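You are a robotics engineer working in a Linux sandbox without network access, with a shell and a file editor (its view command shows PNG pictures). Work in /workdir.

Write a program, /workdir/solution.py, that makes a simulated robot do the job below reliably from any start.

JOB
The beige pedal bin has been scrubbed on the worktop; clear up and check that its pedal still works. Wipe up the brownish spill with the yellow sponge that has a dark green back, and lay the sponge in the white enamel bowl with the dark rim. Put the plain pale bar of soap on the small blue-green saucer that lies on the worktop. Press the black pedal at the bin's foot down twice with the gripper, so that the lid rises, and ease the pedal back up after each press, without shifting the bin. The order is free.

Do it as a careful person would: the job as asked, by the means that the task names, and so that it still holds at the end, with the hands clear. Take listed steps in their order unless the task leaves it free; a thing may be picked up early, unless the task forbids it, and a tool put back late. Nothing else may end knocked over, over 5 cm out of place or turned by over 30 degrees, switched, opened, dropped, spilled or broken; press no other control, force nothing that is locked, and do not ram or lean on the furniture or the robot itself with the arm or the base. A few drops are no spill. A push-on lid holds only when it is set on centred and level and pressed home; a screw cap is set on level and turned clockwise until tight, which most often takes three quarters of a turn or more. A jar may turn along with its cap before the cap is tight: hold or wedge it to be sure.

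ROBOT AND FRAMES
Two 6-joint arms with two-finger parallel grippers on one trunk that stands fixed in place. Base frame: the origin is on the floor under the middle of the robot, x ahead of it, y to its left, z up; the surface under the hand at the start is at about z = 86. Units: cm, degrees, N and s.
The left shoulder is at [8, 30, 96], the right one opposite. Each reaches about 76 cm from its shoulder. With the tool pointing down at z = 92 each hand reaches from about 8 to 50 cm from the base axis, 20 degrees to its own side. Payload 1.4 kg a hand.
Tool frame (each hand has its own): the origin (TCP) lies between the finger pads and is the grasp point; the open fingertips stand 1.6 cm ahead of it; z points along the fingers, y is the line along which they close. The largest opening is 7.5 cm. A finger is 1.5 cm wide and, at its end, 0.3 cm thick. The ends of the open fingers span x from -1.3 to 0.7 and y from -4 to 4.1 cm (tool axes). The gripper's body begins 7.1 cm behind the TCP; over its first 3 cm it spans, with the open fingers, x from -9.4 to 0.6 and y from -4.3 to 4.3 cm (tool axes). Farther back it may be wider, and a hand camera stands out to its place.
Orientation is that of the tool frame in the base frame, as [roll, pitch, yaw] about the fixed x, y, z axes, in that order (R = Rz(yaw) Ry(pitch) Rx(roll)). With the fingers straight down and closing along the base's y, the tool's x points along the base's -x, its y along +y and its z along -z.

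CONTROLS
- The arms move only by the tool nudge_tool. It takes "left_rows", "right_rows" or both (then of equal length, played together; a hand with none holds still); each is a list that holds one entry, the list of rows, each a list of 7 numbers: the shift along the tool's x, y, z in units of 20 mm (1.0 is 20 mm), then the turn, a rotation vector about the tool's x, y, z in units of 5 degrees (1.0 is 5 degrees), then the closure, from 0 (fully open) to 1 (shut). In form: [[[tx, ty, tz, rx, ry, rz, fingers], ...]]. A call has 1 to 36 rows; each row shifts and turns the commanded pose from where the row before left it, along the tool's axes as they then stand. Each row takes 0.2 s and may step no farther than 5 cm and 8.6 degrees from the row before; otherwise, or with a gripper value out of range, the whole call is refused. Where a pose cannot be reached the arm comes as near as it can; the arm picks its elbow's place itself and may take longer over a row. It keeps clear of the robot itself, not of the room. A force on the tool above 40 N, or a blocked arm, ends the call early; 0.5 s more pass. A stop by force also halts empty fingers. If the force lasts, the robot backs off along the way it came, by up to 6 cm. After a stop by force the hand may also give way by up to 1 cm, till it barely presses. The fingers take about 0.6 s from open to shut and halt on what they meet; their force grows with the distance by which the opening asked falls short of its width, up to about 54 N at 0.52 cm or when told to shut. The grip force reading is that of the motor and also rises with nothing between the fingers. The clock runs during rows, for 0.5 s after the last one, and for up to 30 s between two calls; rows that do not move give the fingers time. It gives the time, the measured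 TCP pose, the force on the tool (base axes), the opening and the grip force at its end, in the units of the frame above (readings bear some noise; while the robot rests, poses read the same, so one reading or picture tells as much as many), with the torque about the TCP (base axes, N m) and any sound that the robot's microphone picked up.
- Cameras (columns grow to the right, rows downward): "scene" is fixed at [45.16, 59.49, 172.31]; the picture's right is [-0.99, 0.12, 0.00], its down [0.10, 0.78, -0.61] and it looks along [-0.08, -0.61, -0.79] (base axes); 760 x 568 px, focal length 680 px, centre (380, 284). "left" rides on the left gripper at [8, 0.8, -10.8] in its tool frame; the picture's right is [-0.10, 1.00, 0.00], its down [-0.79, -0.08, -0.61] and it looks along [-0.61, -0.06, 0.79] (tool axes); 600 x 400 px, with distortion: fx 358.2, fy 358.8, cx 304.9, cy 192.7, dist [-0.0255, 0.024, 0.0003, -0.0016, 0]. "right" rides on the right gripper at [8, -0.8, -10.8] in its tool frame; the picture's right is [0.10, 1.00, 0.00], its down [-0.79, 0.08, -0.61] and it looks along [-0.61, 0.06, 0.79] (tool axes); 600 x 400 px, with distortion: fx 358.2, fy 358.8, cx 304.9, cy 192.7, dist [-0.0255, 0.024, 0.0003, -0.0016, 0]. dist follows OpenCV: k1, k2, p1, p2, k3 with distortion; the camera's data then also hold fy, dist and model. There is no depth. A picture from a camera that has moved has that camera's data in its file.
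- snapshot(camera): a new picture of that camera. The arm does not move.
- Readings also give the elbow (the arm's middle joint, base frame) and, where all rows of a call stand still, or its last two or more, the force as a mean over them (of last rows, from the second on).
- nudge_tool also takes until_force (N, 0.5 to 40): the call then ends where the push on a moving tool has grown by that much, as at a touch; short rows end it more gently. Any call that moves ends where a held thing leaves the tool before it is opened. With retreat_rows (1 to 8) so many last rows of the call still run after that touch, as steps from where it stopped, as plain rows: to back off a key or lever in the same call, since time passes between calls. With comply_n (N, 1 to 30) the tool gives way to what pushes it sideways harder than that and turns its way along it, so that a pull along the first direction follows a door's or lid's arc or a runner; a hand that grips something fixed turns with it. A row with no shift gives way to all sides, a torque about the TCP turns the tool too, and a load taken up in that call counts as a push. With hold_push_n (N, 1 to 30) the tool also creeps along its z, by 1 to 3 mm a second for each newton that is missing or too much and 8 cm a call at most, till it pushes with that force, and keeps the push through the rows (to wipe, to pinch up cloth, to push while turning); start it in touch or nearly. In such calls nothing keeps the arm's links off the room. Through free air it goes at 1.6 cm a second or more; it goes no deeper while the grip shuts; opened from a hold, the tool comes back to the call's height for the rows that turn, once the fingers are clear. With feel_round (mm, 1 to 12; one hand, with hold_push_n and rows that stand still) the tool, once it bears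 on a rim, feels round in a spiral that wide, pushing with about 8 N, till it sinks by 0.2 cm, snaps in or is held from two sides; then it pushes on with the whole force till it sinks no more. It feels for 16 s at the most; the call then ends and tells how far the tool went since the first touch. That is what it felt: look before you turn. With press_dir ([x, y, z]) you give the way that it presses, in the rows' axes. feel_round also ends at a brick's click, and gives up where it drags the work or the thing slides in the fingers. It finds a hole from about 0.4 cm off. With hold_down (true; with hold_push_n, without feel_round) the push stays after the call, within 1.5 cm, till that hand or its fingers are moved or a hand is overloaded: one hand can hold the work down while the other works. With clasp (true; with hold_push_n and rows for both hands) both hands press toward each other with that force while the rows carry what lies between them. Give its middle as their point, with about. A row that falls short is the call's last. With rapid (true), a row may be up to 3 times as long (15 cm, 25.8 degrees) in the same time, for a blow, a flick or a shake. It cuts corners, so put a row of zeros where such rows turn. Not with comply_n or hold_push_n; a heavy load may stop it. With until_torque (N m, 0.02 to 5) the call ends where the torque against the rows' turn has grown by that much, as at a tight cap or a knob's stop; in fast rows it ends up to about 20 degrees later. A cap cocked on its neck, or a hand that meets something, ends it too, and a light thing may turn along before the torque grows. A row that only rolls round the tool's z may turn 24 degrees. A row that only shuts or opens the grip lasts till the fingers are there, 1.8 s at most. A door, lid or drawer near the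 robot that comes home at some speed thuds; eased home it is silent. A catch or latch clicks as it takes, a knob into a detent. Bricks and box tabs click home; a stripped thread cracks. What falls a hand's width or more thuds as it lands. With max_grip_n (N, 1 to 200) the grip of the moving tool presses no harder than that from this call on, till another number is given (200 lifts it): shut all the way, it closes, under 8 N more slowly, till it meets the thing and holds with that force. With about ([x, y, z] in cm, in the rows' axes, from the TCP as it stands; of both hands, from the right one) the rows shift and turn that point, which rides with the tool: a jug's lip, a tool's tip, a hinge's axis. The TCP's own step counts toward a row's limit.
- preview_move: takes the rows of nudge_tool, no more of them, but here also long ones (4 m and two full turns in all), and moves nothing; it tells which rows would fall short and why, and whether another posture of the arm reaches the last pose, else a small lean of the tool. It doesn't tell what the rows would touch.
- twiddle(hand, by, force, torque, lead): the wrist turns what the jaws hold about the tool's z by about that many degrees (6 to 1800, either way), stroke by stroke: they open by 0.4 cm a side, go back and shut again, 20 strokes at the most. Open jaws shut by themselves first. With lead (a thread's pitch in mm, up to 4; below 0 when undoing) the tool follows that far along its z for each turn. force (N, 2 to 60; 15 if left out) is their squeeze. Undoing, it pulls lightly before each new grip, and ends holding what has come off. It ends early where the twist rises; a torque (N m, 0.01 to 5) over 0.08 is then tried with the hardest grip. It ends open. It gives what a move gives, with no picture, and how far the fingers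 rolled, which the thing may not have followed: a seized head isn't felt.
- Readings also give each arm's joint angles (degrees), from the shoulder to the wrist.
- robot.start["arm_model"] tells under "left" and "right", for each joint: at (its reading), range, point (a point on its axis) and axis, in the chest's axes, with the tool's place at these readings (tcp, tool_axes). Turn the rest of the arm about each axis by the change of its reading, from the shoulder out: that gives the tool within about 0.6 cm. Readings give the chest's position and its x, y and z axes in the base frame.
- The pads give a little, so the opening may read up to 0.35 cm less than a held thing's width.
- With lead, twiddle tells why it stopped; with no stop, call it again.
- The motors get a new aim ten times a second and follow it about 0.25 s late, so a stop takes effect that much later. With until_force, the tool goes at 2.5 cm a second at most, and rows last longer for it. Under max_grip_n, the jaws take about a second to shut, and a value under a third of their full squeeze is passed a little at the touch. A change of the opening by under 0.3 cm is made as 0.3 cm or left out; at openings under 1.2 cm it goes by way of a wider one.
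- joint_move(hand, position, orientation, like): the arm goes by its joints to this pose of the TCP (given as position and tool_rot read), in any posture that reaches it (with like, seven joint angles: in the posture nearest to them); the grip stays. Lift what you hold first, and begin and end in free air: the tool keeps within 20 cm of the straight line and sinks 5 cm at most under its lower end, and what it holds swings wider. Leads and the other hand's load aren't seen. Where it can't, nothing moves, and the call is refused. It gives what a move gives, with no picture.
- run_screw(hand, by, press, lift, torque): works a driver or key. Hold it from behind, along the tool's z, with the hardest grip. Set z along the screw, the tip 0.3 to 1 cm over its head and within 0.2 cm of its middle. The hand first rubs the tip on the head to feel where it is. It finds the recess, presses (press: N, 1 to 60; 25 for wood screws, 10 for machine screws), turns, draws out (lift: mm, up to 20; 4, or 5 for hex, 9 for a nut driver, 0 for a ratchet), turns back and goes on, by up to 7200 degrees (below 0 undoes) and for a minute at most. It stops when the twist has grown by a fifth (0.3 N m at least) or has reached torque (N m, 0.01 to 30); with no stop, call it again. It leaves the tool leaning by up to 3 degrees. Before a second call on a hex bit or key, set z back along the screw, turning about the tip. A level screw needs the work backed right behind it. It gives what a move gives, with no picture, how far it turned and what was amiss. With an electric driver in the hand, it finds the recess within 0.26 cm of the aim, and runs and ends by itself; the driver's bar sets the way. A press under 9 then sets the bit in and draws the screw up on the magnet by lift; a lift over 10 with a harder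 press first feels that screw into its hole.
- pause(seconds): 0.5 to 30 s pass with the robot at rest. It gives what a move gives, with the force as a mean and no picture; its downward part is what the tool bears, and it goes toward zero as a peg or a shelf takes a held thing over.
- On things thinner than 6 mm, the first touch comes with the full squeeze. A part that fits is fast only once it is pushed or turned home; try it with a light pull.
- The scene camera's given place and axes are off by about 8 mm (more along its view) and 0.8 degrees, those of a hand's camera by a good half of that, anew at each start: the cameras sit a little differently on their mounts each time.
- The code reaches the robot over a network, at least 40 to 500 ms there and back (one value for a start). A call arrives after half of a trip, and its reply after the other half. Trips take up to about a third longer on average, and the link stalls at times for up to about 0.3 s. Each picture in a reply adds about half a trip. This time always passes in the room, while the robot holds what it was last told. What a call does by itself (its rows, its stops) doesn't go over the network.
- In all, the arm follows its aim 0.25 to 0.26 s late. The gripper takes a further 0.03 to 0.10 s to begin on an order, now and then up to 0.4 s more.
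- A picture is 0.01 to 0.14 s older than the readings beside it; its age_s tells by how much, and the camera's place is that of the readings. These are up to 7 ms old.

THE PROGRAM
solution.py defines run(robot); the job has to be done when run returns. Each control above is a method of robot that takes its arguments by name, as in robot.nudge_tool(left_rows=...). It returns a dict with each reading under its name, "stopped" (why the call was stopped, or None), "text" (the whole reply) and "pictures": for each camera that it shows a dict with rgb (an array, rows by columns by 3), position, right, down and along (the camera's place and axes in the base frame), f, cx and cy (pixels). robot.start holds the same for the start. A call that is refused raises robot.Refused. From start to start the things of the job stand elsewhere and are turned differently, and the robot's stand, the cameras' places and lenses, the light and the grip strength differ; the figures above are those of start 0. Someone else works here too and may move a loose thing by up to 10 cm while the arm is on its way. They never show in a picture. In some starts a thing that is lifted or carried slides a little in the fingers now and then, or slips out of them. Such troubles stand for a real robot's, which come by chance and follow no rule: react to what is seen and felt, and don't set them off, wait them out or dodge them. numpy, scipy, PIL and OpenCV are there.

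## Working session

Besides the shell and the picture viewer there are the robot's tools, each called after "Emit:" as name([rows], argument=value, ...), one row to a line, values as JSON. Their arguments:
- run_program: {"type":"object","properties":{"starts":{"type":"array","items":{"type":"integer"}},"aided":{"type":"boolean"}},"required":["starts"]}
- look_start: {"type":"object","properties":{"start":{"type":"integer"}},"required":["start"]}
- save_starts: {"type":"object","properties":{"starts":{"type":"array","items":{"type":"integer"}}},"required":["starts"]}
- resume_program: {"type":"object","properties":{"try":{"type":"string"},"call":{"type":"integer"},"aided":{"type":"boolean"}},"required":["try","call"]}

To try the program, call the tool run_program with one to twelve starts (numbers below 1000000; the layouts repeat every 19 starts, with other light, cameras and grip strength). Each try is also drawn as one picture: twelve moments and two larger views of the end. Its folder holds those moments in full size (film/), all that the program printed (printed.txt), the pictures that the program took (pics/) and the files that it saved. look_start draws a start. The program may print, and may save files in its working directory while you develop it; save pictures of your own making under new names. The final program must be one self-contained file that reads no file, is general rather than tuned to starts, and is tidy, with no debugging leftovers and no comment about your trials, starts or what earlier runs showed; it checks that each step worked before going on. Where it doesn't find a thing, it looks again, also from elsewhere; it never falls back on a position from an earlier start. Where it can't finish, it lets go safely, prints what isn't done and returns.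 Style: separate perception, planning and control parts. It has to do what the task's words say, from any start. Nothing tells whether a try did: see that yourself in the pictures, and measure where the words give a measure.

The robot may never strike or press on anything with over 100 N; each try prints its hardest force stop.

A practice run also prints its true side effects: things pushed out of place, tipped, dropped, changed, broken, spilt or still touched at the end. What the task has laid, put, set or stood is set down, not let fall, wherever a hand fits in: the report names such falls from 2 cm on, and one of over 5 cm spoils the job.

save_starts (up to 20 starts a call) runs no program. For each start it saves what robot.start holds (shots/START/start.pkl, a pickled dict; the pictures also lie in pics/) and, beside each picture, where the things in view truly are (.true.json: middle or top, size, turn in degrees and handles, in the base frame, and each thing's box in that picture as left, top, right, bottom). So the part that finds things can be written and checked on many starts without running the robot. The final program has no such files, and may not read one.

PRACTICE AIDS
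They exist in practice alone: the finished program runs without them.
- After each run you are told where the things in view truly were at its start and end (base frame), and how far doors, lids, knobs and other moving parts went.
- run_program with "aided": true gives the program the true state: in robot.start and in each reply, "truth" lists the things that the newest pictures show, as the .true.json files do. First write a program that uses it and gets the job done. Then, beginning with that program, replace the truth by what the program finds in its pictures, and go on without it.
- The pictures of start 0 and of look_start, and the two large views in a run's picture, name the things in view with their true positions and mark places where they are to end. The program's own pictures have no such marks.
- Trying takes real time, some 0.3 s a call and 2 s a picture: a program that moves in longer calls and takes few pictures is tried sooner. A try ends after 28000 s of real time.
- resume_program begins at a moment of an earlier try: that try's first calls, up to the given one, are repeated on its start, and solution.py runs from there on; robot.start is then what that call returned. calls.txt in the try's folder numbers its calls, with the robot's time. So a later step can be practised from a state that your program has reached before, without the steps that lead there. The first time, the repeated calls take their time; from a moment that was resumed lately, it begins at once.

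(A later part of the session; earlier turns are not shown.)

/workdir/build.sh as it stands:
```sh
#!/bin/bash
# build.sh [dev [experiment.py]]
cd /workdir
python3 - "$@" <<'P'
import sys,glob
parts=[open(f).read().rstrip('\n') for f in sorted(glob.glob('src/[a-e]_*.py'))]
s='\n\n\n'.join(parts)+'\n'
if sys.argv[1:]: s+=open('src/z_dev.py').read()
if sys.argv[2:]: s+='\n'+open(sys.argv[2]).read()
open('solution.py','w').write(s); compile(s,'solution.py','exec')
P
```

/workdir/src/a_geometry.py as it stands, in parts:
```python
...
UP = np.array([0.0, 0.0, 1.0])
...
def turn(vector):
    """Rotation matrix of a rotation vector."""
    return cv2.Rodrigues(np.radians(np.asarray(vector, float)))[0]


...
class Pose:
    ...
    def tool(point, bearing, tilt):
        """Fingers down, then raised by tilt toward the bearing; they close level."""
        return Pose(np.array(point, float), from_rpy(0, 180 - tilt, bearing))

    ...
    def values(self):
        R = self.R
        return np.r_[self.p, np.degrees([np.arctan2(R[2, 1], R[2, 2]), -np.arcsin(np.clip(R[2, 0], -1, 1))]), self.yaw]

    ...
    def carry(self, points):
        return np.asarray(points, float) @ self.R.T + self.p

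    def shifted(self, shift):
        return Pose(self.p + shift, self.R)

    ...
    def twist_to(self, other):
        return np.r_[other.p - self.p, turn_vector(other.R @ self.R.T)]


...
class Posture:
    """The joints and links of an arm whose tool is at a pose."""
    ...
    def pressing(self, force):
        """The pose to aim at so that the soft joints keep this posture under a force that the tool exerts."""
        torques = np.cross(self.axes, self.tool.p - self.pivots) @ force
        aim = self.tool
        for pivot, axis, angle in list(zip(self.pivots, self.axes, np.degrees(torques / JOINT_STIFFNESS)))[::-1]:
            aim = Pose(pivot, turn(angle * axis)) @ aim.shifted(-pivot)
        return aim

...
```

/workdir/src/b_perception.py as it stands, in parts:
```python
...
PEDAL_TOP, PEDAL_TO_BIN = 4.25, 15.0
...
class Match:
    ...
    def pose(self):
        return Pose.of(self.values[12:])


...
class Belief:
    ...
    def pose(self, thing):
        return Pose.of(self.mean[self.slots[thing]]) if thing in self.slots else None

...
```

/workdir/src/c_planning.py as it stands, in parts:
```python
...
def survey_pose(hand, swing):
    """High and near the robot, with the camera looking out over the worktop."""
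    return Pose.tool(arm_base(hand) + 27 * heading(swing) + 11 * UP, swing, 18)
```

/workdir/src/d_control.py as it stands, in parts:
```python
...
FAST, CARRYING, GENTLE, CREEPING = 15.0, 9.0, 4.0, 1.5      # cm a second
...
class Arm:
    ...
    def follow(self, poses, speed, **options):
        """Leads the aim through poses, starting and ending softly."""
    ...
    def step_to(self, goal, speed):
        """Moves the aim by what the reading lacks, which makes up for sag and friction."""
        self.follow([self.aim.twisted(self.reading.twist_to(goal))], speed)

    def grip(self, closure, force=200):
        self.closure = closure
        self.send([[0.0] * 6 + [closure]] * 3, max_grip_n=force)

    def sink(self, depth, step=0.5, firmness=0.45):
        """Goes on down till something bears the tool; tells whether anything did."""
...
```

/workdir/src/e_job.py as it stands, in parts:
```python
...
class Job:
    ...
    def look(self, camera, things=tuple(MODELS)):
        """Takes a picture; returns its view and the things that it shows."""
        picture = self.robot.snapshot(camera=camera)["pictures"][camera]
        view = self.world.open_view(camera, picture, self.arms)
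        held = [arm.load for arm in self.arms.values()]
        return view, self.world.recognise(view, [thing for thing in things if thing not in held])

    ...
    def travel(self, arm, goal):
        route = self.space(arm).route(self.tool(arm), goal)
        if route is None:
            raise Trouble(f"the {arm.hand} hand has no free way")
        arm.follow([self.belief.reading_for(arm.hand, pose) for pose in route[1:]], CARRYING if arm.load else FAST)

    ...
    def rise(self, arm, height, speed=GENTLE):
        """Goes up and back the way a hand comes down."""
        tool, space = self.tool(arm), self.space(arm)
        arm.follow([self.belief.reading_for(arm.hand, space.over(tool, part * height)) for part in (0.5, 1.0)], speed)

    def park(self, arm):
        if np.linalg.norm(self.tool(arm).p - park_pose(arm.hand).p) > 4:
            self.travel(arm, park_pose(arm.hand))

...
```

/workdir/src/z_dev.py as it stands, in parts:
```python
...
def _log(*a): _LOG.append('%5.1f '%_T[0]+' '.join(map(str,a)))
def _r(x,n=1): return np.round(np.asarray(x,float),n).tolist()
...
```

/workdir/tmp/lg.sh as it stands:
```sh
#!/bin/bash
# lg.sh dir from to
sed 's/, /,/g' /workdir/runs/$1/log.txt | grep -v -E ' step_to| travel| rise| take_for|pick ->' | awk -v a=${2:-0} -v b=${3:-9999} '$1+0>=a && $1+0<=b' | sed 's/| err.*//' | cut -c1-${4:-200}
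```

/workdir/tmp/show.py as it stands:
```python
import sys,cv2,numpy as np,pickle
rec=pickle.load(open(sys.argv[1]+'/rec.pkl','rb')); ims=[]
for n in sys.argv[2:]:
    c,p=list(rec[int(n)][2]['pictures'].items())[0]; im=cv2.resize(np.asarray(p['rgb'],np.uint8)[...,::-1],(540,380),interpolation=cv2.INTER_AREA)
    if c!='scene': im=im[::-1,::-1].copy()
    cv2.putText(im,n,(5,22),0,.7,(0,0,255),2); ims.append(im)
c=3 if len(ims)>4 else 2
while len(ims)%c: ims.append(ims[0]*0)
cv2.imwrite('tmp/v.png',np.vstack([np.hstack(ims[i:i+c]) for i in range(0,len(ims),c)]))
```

```bash
cd /workdir && sed 's/, /,/g' runs/008_start14/log.txt | awk '$1+0>=48 && $1+0<=77' | cut -c1-170 | sed "s/\['stops so far: 1'\]//"; python3 -c "
import pickle
r=pickle.load(open('runs/008_start14/rec.pkl','rb')); print(r[39][2]['text'].split('right_position')[1]); print(r[15][2]['text'][-300:])"
```

```text
 48.3   #36 r n2 [47.59,-44.88,86.54] lag [4.19,-1.41,7.41] [-3.8,-12.5,-0.4] f [0.9,-0.5,27.2] gap 0.0 39.0 
 48.3 F 27 [0.1,8.5,4.0,0.6,-0.6,-0.3] 8.6 13.1
 49.5   #37 r n2 [47.57,-44.86,86.51] lag [4.82,-1.63,8.13] [-4.4,-14.0,-0.4] f [-0.5,0.6,30.1] gap 0.0 39.3 
 49.5 F 30 [0.1,9.5,4.4,0.9,-0.5,-0.3] 9.6 14.7
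 50.6   #38 r n2 [47.59,-44.67,86.47] lag [5.49,-1.69,8.83] [-5.0,-15.6,-0.2] f [1.5,0.4,33.9] gap 0.0 38.8 
 50.6 F 33 [-0.1,10.5,4.7,1.2,-0.5,-0.3] 10.5 16.4
 55.0   #39 r n15 [51.07,-46.16,96.61] lag [2.66,-0.8,9.73] [-4.7,-14.8,-0.3] f [8.7,-2.5,2.6] gap 0.0 38.6 
 55.0 rise right 4
 59.3   #40 r n18 [49.14,-45.36,110.0] lag [-0.67,0.4,9.39] [-4.6,-14.8,-0.1] f [0.2,0.4,-3.5] gap 0.0 39.1 
 59.3 travel right [52.0,-45.0,92.0]b-93t30
 63.5   #41 r n17 [53.11,-45.31,103.64] lag [1.11,-0.31,11.64] [-5.7,-15.9,0.2] f [-0.3,-0.3,2.4] gap 0.0 38.5 
 64.8   #42 r n3 [53.11,-45.31,103.63] lag [1.11,-0.31,11.63] [-5.7,-15.9,0.2] f [0.1,1.4,1.6] gap 0.0 38.8 
 64.8 step_to right [52.0,-45.0,88.6]b-93t30
 69.3   #43 r n19 [56.1,-46.4,88.77] lag [5.21,-1.71,11.8] [-5.1,-16.1,-0.3] f [-4.5,2.0,0.5] gap 0.0 38.8 
 70.3   #44 r n1 [56.06,-46.43,88.35] lag [5.17,-1.74,11.78] [-4.9,-15.7,-0.3] f [-3.3,1.0,0.6] gap 0.0 38.4 
 71.2   #45 r n1 [56.23,-46.49,88.07] lag [5.34,-1.8,11.9] [-5.0,-15.9,-0.3] f [-2.0,1.6,1.1] gap 0.0 38.6 
 72.2   #46 r n1 [56.32,-46.51,87.59] lag [5.43,-1.82,11.82] [-5.0,-15.7,-0.3] f [-1.3,0.8,1.7] gap 0.0 38.8 
 73.1   #47 r n1 [56.53,-46.61,87.39] lag [5.64,-1.92,12.02] [-5.1,-16.1,-0.3] f [-1.4,0.0,0.9] gap 0.0 38.3 
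 74.1   #48 r n1 [56.68,-46.63,87.1] lag [5.79,-1.94,12.13] [-5.1,-16.2,-0.3] f [0.4,0.0,2.1] gap 0.0 38.0 
 74.1 CASE 2
 75.6   #49 r n4 [56.49,-46.64,86.33] lag [7.64,-2.32,13.49] [-5.3,-19.8,-0.2] f [-5.1,1.0,4.1] gap 0.0 38.7 
 75.6 F 6 [-0.2,12.4,5.5,2.4,-2.9,-1.4] 15.7 20.5
 76.8   #50 r n2 [56.47,-46.66,86.29] lag [8.33,-2.48,14.13] [-5.5,-21.2,-0.2] f [-4.6,0.2,7.1] gap 0.0 38.4 
 76.8 F 8 [-0.2,13.0,5.9,2.7,-3.4,-1.5] 16.6 21.9
: [51.07, -46.16, 96.61]
right_tool_rot: [-178.6, 28.2, 165.5]
right_ft_force: [8.7, -2.5, 2.6]
right_ft_torque: [0.02, 0.1, -0.1]
right_finger_gap: 0.0
right_gripper_force: 38.6
right_joint angles: [-19.6, 30.0, 0.0, 71.5, 50.4, 89.0, -4.6]
right_elbow: [20.3, -35.11, 118.91]
right joints allow a turn about the tool's z of: [120.0, -110.0]
chest position: [0.01, 0.01, 96.01]
chest axes: [[1.0, 0.0, 0.0], [0.0, 1.0, 0.0], [0.0, 0.0, 1.0]]
stops so far: 1
gripper_force: 39.0
right_joint angles: [-18.8, 24.5, 0.0, 117.1, -12.1, 86.9, -2.2]
right_elbow: [18.29, -34.18, 120.0]
right joints allow a turn about the tool's z of: [120.0, -120.0]
chest position: [-0.01, 0.03, 96.01]
chest axes: [[1.0, 0.0, 0.0003], [0.0, 1.0, -0.0002], [-0.0003, 0.0002, 1.0]]
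```

```bash
cd /workdir && cat > tmp/x_pedal.py <<'E'
def experiment(self):
    for arm in self.arms.values(): self.rise(arm, 9.0, CARRYING)
    for arm in self.arms.values(): self.park(arm)
    self.look('scene'); arm=self.arms['left']
    self.travel(arm,survey_pose('left',0)); self.look('left')
    def G():
        pedal=self.belief.pose('pedal')
        goal=Pose(np.zeros(3),Pose.tool([0,0,0],-40,38).R@turn([0,0,-90])); return goal.shifted(pedal.carry([-0.2,1,PEDAL_TOP])-goal.carry([-.3,0,1.6]))
    self.travel(arm,Pose.tool(G().p+[-9,0,4],0,35)); self.look('left'); 
    self.travel(arm,G().shifted(4*UP)); self.look('left'); arm.grip(1.0); goal=G()
    for rep in range(2):
        self.step_to(arm,goal.shifted(2.4*UP)); self.step_to(arm,goal.shifted(1.4*UP)); self.step_to(arm,goal.shifted(.6*UP))
        arm.sink(2.0,step=0.3,firmness=0.25)
        base=arm.aim; top=arm.reading; self.look('scene',[])
        A=lambda F,d: Posture('left',base.shifted(-d*UP)).pressing(-F*UP)
        def push(F,d):
            arm.follow([A(F,d)],3.0); _log('F',F,_r(d),_r(top.twist_to(arm.reading),2))
        F=8; d=0; push(F,d)
        while F<20 and d<3.2:
            sunk=top.p[2]-arm.reading.p[2]
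            if sunk-0.3>d-0.3 and sunk>0.5: d+=0.5
            else: F+=1.5
            push(F,d)
        self.look('scene',[]); _log([ (t['name'],t.get('now')) for t in _REC[-1][2]['truth'] if 'now' in t])
        if rep==0:
            while d>0:
                d-=.5; F-=1; push(F,d); self.look('scene',[]); _log([ (t['name'],t.get('now')) for t in _REC[-1][2]['truth'] if 'now' in t and 'ped' in t['name']])
            for F in np.arange(F-2,-3,-2): push(F,0)
        else:
            arm.follow([A(F-x*(F+2),d*max(1-1.5*x,0)) for x in np.linspace(0,1,12)],1.8)
        self.look('scene',[]); _log([ (t['name'],t.get('now')) for t in _REC[-1][2]['truth'] if 'now' in t and 'ped' in t['name']])
        self.step_to(arm,goal.shifted(4*UP))
    self.rise(arm,7)
E
./build.sh dev tmp/x_pedal.py
```

```text
(no output)
```

Emit:
run_program(starts=[1], aided=true)

```text
start 1: the program ran to its end; ended at 86 s after 80 calls; force stops 0; side effects: sponge was laid on the spill, not wiped over it; picture: runs/009_start1/film.png
truly, at the start (base frame, cm): sponge middle [45.8, -20.3, 87.6]; corn basin middle [71.3, -12.1, 88.8], turned -145.0 degrees; olive soap bar middle [47.5, 15.6, 87.7], turned -50.0 degrees; saucer middle [64.9, 11.6, 86.6], turned 152.0 degrees; pedal middle [50.0, 35.0, 89.9], turned to -0.0 degrees (shut 0.0, open 6.0); garlic middle [50.0, -35.0, 88.1], turned -90.0 degrees; odds drawer middle [50.5, -50.0, 70.8], slid to 0.0 (shut 0.0, open 35.1); utensil drawer middle [50.4, 43.7, 70.8], slid to 0.0 (shut 0.0, open 35.1); towel drawer middle [50.5, -4.4, 70.9], slid to 0.0 (shut 0.0, open 35.1); pedal bin middle [65.0, 35.0, 103.2], turned -90.0 degrees
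truly, at the end (base frame, cm): sponge middle [45.8, -20.3, 87.6]; corn basin middle [71.3, -12.1, 88.8], turned -145.0 degrees; olive soap bar middle [47.5, 15.6, 87.7], turned -50.0 degrees; saucer middle [64.9, 11.6, 86.6], turned 152.0 degrees; pedal middle [50.0, 35.0, 89.9], turned to -0.0 degrees (shut 0.0, open 6.0); pedal bin middle [65.0, 35.0, 103.2], turned -90.0 degrees; pedal bin lid middle [64.9, 35.0, 122.3], turned to -0.0 degrees (shut 0.0, open 94.0); utensil drawer middle [50.4, 43.7, 70.8], slid to 0.0 (shut 0.0, open 35.1); garlic middle [50.0, -35.0, 88.1], turned -90.0 degrees
truly, parts that move: pedal turns from 0 (shut) to 6 (open) degrees: -0 at the start, -0 to 6.5 on the way, -0 at the end; odds drawer slides from 0 (shut) to 351 (open) mm: 0 at the start, 0 to 0 on the way, 0 at the end; utensil drawer slides from 0 (shut) to 351 (open) mm: 0 at the start, 0 to 0 on the way, 0 at the end; towel drawer slides from 0 (shut) to 351 (open) mm: 0 at the start, 0 to 0 on the way, 0 at the end; pedal bin lid turns from 0 (shut) to 94 (open) degrees: -0 at the start, -0 to 26.3 on the way, -0 at the end
calls 80 t 86.4 cpu 2
```

```bash
cd /workdir && d=$(ls runs | tail -1); tmp/lg.sh $d 16 200 150 | grep -v 'look scene' | sed 's/gap 0.0 [0-9.]*//'
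```

```text
 16.6   #8 l n5 [39.1,36.23,96.24] lag [0.09,-0.07,0.37] [0.2,-0.4,0.2] f [2.0,-0.8,2.8] gap 7.52 0.1 
 16.6 #9 look left ['saucer','soap'] saucer[63.2,11.0,86.0,-1.2] soap[46.0,15.2,86.0,128.9] 
 20.1   #10 l n12 [47.92,36.37,95.75] lag [-0.1,-0.12,0.11] [1.0,-0.4,-0.5] f [-4.4,-2.7,-1.2] gap 7.52 0.1 
 20.1 #11 look left ['pedal'] pedal[48.9,34.5,86.0,-2.0] 
 22.1   #12 l n3 [47.94,36.4,95.74] lag [-0.08,-0.09,0.1] [0.4,-0.1,-0.3] f [-1.5,-1.4,0.2]  
 23.1   #13 l n2 [48.21,36.46,94.59] lag [0.05,-0.02,0.43] [0.8,-0.4,-0.6] f [3.2,2.3,2.0]  
 24.2   #14 l n2 [48.03,36.39,93.36] lag [-0.01,-0.02,0.53] [0.8,-0.5,-0.4] f [-0.5,0.1,1.2]  
 25.2   #15 l n2 [48.14,36.38,92.44] lag [0.03,-0.04,0.51] [0.7,-0.5,-0.0] f [0.7,0.1,2.1]  
 26.0   #16 l n1 [48.12,36.4,92.16] lag [0.01,-0.02,0.53] [0.6,-0.6,-0.0] f [0.5,0.1,1.6]  
 26.8   #17 l n1 [48.24,36.49,91.83] lag [0.13,0.07,0.5] [0.7,-0.7,-0.0] f [-0.2,0.4,2.8]  
 27.6   #18 l n1 [48.23,36.48,91.75] lag [0.12,0.06,0.72] [0.5,-0.6,-0.1] f [-0.9,-1.0,2.2]  
 28.4   #19 l n1 [48.27,36.47,91.72] lag [0.16,0.05,0.99] [0.3,-0.9,-0.1] f [-0.2,0.1,3.8]  
 30.6   #21 l n7 [48.27,36.46,91.47] lag [1.91,-0.46,3.93] [-2.5,-7.3,-0.6] f [-1.1,1.1,10.4]  
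 30.6 F 8 0.0 [0.0,-0.01,-0.25,-0.12,-0.16,0.0]
 31.6   #22 l n2 [48.22,36.52,91.44] lag [2.23,-0.48,4.47] [-3.0,-8.5,-0.5] f [-0.7,-0.1,11.9]  
 31.6 F 9.5 0.0 [-0.05,0.05,-0.28,-0.12,-0.16,0.1]
 32.6   #23 l n2 [48.22,36.48,91.41] lag [2.61,-0.61,5.0] [-3.4,-9.6,-0.6] f [-3.4,-2.1,12.5]  
 32.6 F 11.0 0.0 [-0.05,0.01,-0.31,-0.06,-0.08,0.0]
 33.6   #24 l n2 [48.23,36.52,91.37] lag [3.0,-0.65,5.51] [-3.9,-10.8,-0.5] f [-1.1,0.2,14.1]  
 33.6 F 12.5 0.0 [-0.04,0.05,-0.35,-0.06,-0.08,0.1]
 34.6   #25 l n2 [48.19,36.55,91.11] lag [3.36,-0.7,5.79] [-4.5,-11.8,-0.4] f [-2.9,-1.7,13.2]  
 34.6 F 14.0 0.0 [-0.08,0.08,-0.61,-0.16,0.12,0.1]
 35.5   #26 l n1 [48.2,36.58,90.82] lag [3.41,-0.66,5.98] [-4.4,-11.9,-0.5] f [-1.5,-0.3,14.4]  
 35.5 F 14.0 0.5 [-0.07,0.11,-0.9,-0.06,-0.08,0.1]
 36.3   #27 l n1 [48.19,36.51,90.26] lag [3.44,-0.71,5.9] [-4.5,-11.9,-0.5] f [-1.6,0.1,14.7]  
 36.3 F 14.0 1.0 [-0.08,0.04,-1.46,-0.14,-0.02,0.1]
 37.1   #28 l n1 [48.21,36.53,89.55] lag [3.5,-0.67,5.68] [-4.6,-11.6,-0.4] f [-0.1,-0.1,13.0]  ['heard: click']
 37.1 F 14.0 1.5 [-0.06,0.06,-2.17,-0.18,0.26,0.1]
 37.9   #29 l n1 [48.24,36.58,88.61] lag [3.57,-0.6,5.22] [-4.4,-11.5,-0.5] f [1.1,-1.0,10.5]  
 37.9 F 14.0 2.0 [-0.03,0.11,-3.11,-0.04,0.28,0.1]
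 38.9   #30 l n1 [48.28,36.59,88.54] lag [3.64,-0.58,5.63] [-4.5,-11.6,-0.5] f [-0.5,-0.6,13.9]  
 38.9 F 14.0 2.5 [0.01,0.12,-3.18,-0.1,0.2,0.1]
 39.8   #31 l n1 [48.29,36.58,88.51] lag [3.69,-0.57,6.08] [-4.5,-11.6,-0.5] f [-0.7,0.5,16.7]  
 39.8 F 14.0 3.0 [0.02,0.11,-3.21,-0.1,0.2,0.1]
 40.6   #32 l n1 [48.28,36.51,88.46] lag [3.72,-0.63,6.51] [-5.1,-12.1,-0.6] f [-1.2,0.4,18.4]  
 40.6 F 14.0 3.5 [0.01,0.04,-3.26,-0.67,-0.37,-0.09]
 40.6 [('pedal',6.5),('utensil drawer',0.0),('towel drawer',0.0)]
 41.7   #34 l n2 [48.29,36.48,88.51] lag [3.41,-0.62,5.73] [-4.8,-11.4,-0.6] f [-1.2,1.1,14.9]  
 41.7 F 13.0 3.0 [0.02,0.01,-3.21,-0.73,-0.45,-0.09]
 41.7 [('pedal',6.5)]
 42.9   #36 l n2 [48.28,36.45,88.57] lag [3.09,-0.62,4.95] [-4.5,-10.5,-0.6] f [-2.3,-0.9,12.3]  
 42.9 F 12.0 2.5 [0.01,-0.02,-3.15,-0.75,-0.31,-0.09]
 42.9 [('pedal',6.5)]
 44.1   #38 l n2 [48.28,36.42,88.62] lag [2.79,-0.61,4.15] [-4.0,-9.5,-0.7] f [-2.3,-0.6,9.3]  
 44.1 F 11.0 2.0 [0.01,-0.05,-3.1,-0.56,-0.07,-0.1]
 44.1 [('pedal',6.5)]
 45.3   #40 l n2 [48.26,36.53,88.71] lag [2.48,-0.46,3.39] [-2.8,-8.0,-0.6] f [-2.4,-2.4,7.1]  
 45.3 F 10.0 1.5 [-0.01,0.06,-3.01,0.27,0.68,-0.0]
 45.3 [('pedal',6.5)]
 46.5   #42 l n2 [48.2,36.54,88.73] lag [2.14,-0.41,2.55] [-2.2,-6.7,-0.5] f [4.3,1.4,4.8]  
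 46.5 F 9.0 1.0 [-0.07,0.07,-2.99,0.56,1.21,0.09]
 46.5 [('pedal',6.5)]
 47.7   #44 l n2 [48.09,36.62,88.79] lag [1.76,-0.29,1.74] [-1.7,-5.5,-0.3] f [2.5,0.7,2.3]  
 47.7 F 8.0 0.5 [-0.18,0.15,-2.93,0.65,1.65,0.28]
 47.7 [('pedal',6.5)]
 48.9   #46 l n2 [47.85,36.59,88.86] lag [1.25,-0.27,0.93] [-1.4,-3.8,-0.3] f [0.0,-1.4,0.6]  
 48.9 F 7.0 0.0 [-0.42,0.12,-2.86,0.68,2.51,0.27]
 48.9 [('pedal',6.4)]
 50.3   #48 l n2 [47.69,36.61,89.07] lag [0.63,-0.13,0.36] [-0.9,-1.6,-0.2] f [3.6,1.9,1.9]  
 50.3 F 5.0 0.0 [-0.58,0.14,-2.65,0.53,3.13,0.25]
 51.4   #49 l n2 [47.64,36.57,89.54] lag [0.15,-0.04,0.04] [-0.6,-0.5,-0.1] f [3.5,2.4,1.2]  
 51.4 F 3.0 0.0 [-0.63,0.1,-2.18,0.16,2.66,0.26]
 52.4   #50 l n2 [47.72,36.39,90.67] lag [-0.19,-0.09,0.35] [-1.2,-0.1,-0.2] f [1.9,2.7,2.5]  
 52.4 F 1.0 0.0 [-0.55,-0.08,-1.05,-1.11,1.5,-0.01]
 53.4   #51 l n2 [48.06,36.28,91.73] lag [-0.24,-0.07,0.59] [-0.9,-0.3,-0.3] f [-5.5,-1.7,2.0]  ['heard: thud']
 53.4 F -1.0 0.0 [-0.21,-0.19,0.01,-1.54,-0.19,-0.28]
 53.4 [('pedal',0.0),('pedal bin lid',-0.0)]
 55.4   #53 l n6 [48.18,36.47,94.54] lag [-0.14,0.02,-0.74] [-1.1,0.6,0.1] f [0.8,0.6,-1.6]  
 56.2   #54 l n1 [48.36,36.54,94.75] lag [0.14,0.17,-0.25] [-0.4,0.6,0.3] f [4.5,3.8,0.8]  
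 57.2   #55 l n2 [47.87,36.35,93.27] lag [-0.08,0.13,-0.24] [-0.1,0.8,0.3] f [3.4,2.0,0.4]  
 58.2   #56 l n2 [48.16,36.43,93.06] lag [-0.02,0.17,0.37] [0.6,-0.1,0.2] f [-0.3,0.8,1.7]  
 59.0   #57 l n1 [48.17,36.44,92.85] lag [-0.01,0.18,0.46] [0.7,-0.2,0.2] f [0.2,0.9,1.8]  
 59.9   #58 l n1 [48.22,36.46,92.63] lag [0.04,0.2,0.54] [0.7,-0.3,0.2] f [-0.2,0.7,1.7]  
 60.7   #59 l n1 [48.17,36.43,92.25] lag [-0.01,0.17,0.46] [0.7,-0.2,0.2] f [-0.2,0.5,1.8]  
 61.5   #60 l n1 [48.19,36.45,91.98] lag [0.01,0.19,0.49] [0.7,-0.2,0.2] f [0.7,0.8,1.9]  
 62.3   #61 l n1 [48.24,36.44,91.76] lag [0.06,0.18,0.57] [0.6,-0.3,0.2] f [-1.1,0.2,3.4]  
 63.1   #62 l n1 [48.27,36.41,91.74] lag [0.09,0.15,0.85] [0.4,-0.7,0.1] f [0.6,2.2,5.0]  
 65.3   #64 l n7 [48.21,36.52,91.51] lag [1.84,-0.22,3.83] [-2.1,-7.2,-0.2] f [-1.6,1.1,9.3]  
 65.3 F 8 0.0 [-0.06,0.11,-0.23,0.0,0.0,0.2]
 66.3   #65 l n2 [48.21,36.52,91.47] lag [2.21,-0.3,4.36] [-2.7,-8.1,-0.4] f [-5.4,-1.4,10.2]  
 66.3 F 9.5 0.0 [-0.06,0.11,-0.27,-0.11,0.34,0.1]
 67.4   #66 l n2 [48.22,36.54,91.46] lag [2.61,-0.36,4.92] [-3.2,-9.3,-0.3] f [-1.0,0.8,12.6]  
 67.4 F 11.0 0.0 [-0.05,0.13,-0.28,-0.11,0.34,0.2]
 68.4   #67 l n2 [48.22,36.55,91.36] lag [3.01,-0.43,5.37] [-3.8,-10.5,-0.3] f [-3.1,-0.2,12.1]  
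 68.4 F 12.5 0.0 [-0.05,0.14,-0.38,-0.25,0.33,0.2]
 69.4   #68 l n2 [48.19,36.57,91.2] lag [3.39,-0.48,5.75] [-4.3,-11.7,-0.2] f [-1.6,1.2,14.3]  
 69.4 F 14.0 0.0 [-0.08,0.16,-0.54,-0.25,0.33,0.2]
 70.2   #69 l n1 [48.2,36.54,90.89] lag [3.44,-0.49,5.92] [-4.4,-11.5,-0.2] f [-0.9,1.0,14.1]  
 70.2 F 14.0 0.5 [-0.07,0.13,-0.85,-0.35,0.53,0.2]
 71.0   #70 l n1 [48.19,36.57,90.39] lag [3.47,-0.45,5.91] [-4.4,-11.4,-0.2] f [-0.9,1.8,16.1]  
 71.0 F 14.0 1.0 [-0.08,0.16,-1.35,-0.36,0.67,0.2]
 72.0   #71 l n1 [48.19,36.56,89.64] lag [3.51,-0.44,5.64] [-4.5,-11.2,-0.3] f [0.0,1.0,14.5]  ['heard: click']
 72.0 F 14.0 1.5 [-0.08,0.15,-2.1,-0.46,0.87,0.11]
 72.8   #72 l n1 [48.23,36.57,88.72] lag [3.59,-0.41,5.2] [-4.3,-11.2,-0.4] f [0.7,-0.5,12.0]  
 72.8 F 14.0 2.0 [-0.04,0.16,-3.02,-0.24,0.83,0.01]
 73.6   #73 l n1 [48.27,36.56,88.52] lag [3.67,-0.41,5.48] [-4.0,-11.1,-0.4] f [0.5,1.7,15.0]  
 73.6 F 14.0 2.5 [0.0,0.15,-3.22,0.04,0.86,0.01]
 74.4   #74 l n1 [48.27,36.56,88.48] lag [3.7,-0.39,5.92] [-4.3,-11.6,-0.5] f [-1.2,1.8,17.7]  
 74.4 F 14.0 3.0 [0.0,0.15,-3.26,-0.19,0.41,-0.1]
 75.3   #75 l n1 [48.26,36.59,88.44] lag [3.73,-0.35,6.36] [-4.7,-11.9,-0.5] f [-2.5,1.7,19.5]  
 75.3 F 14.0 3.5 [-0.01,0.18,-3.3,-0.64,-0.0,-0.11]
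 75.3 [('pedal',6.5),('utensil drawer',0.0),('towel drawer',0.0)]
 82.0   #77 l n30 [48.48,36.16,91.8] lag [-0.09,0.03,0.07] [-0.2,-0.1,-0.3] f [0.1,1.8,0.5]  ['heard: thud']
 82.0 [('pedal',-0.0),('pedal bin lid',-0.0)]
 84.0   #79 l n6 [47.98,36.31,95.03] lag [-0.19,-0.04,-0.77] [-0.6,0.6,-0.3] f [-1.7,-0.9,-3.1]  
 86.4   #80 l n9 [45.62,38.13,101.15] lag [-0.01,-0.12,-0.85] [-0.3,1.1,0.2] f [4.6,1.8,-1.1]  
```

```bash
cd /workdir && python3 tmp/show.py runs/009_start1 9 11 20 33 47 52; python3 -c "
import pickle
r=pickle.load(open('runs/009_start1/rec.pkl','rb')); print([t for t in r[52][2]['truth'] if 'ped' in t['name']]); print(r[51][2]['heard'], r[50][2].get('heard'))"
```

```text
[{'name': 'pedal', 'centre': [50.0, 35.0, 89.9], 'handles': [[49.7, 35.0, 90.4]], 'moves': 'turns', 'axis': [0.0, -1.0, 0.0], 'pivot': [74.5, 35.0, 89.6], 'now': 0.0, 'shut_open': [0.0, 6.0]}, {'name': 'pedal bin', 'centre': [65.0, 35.0, 103.2], 'size': [25.0, 25.0, 34.5], 'yaw': -90.0, 'tilt': 0, 'foot_top_z': [86.0, 120.5]}, {'name': 'pedal bin lid', 'centre': [64.9, 35.0, 122.3], 'handles': [[51.3, 35.0, 121.1]], 'moves': 'turns', 'axis': [0.0, 1.0, 0.0], 'pivot': [77.5, 35.0, 120.9], 'now': -0.0, 'shut_open': [0.0, 94.0]}]
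thud None
```

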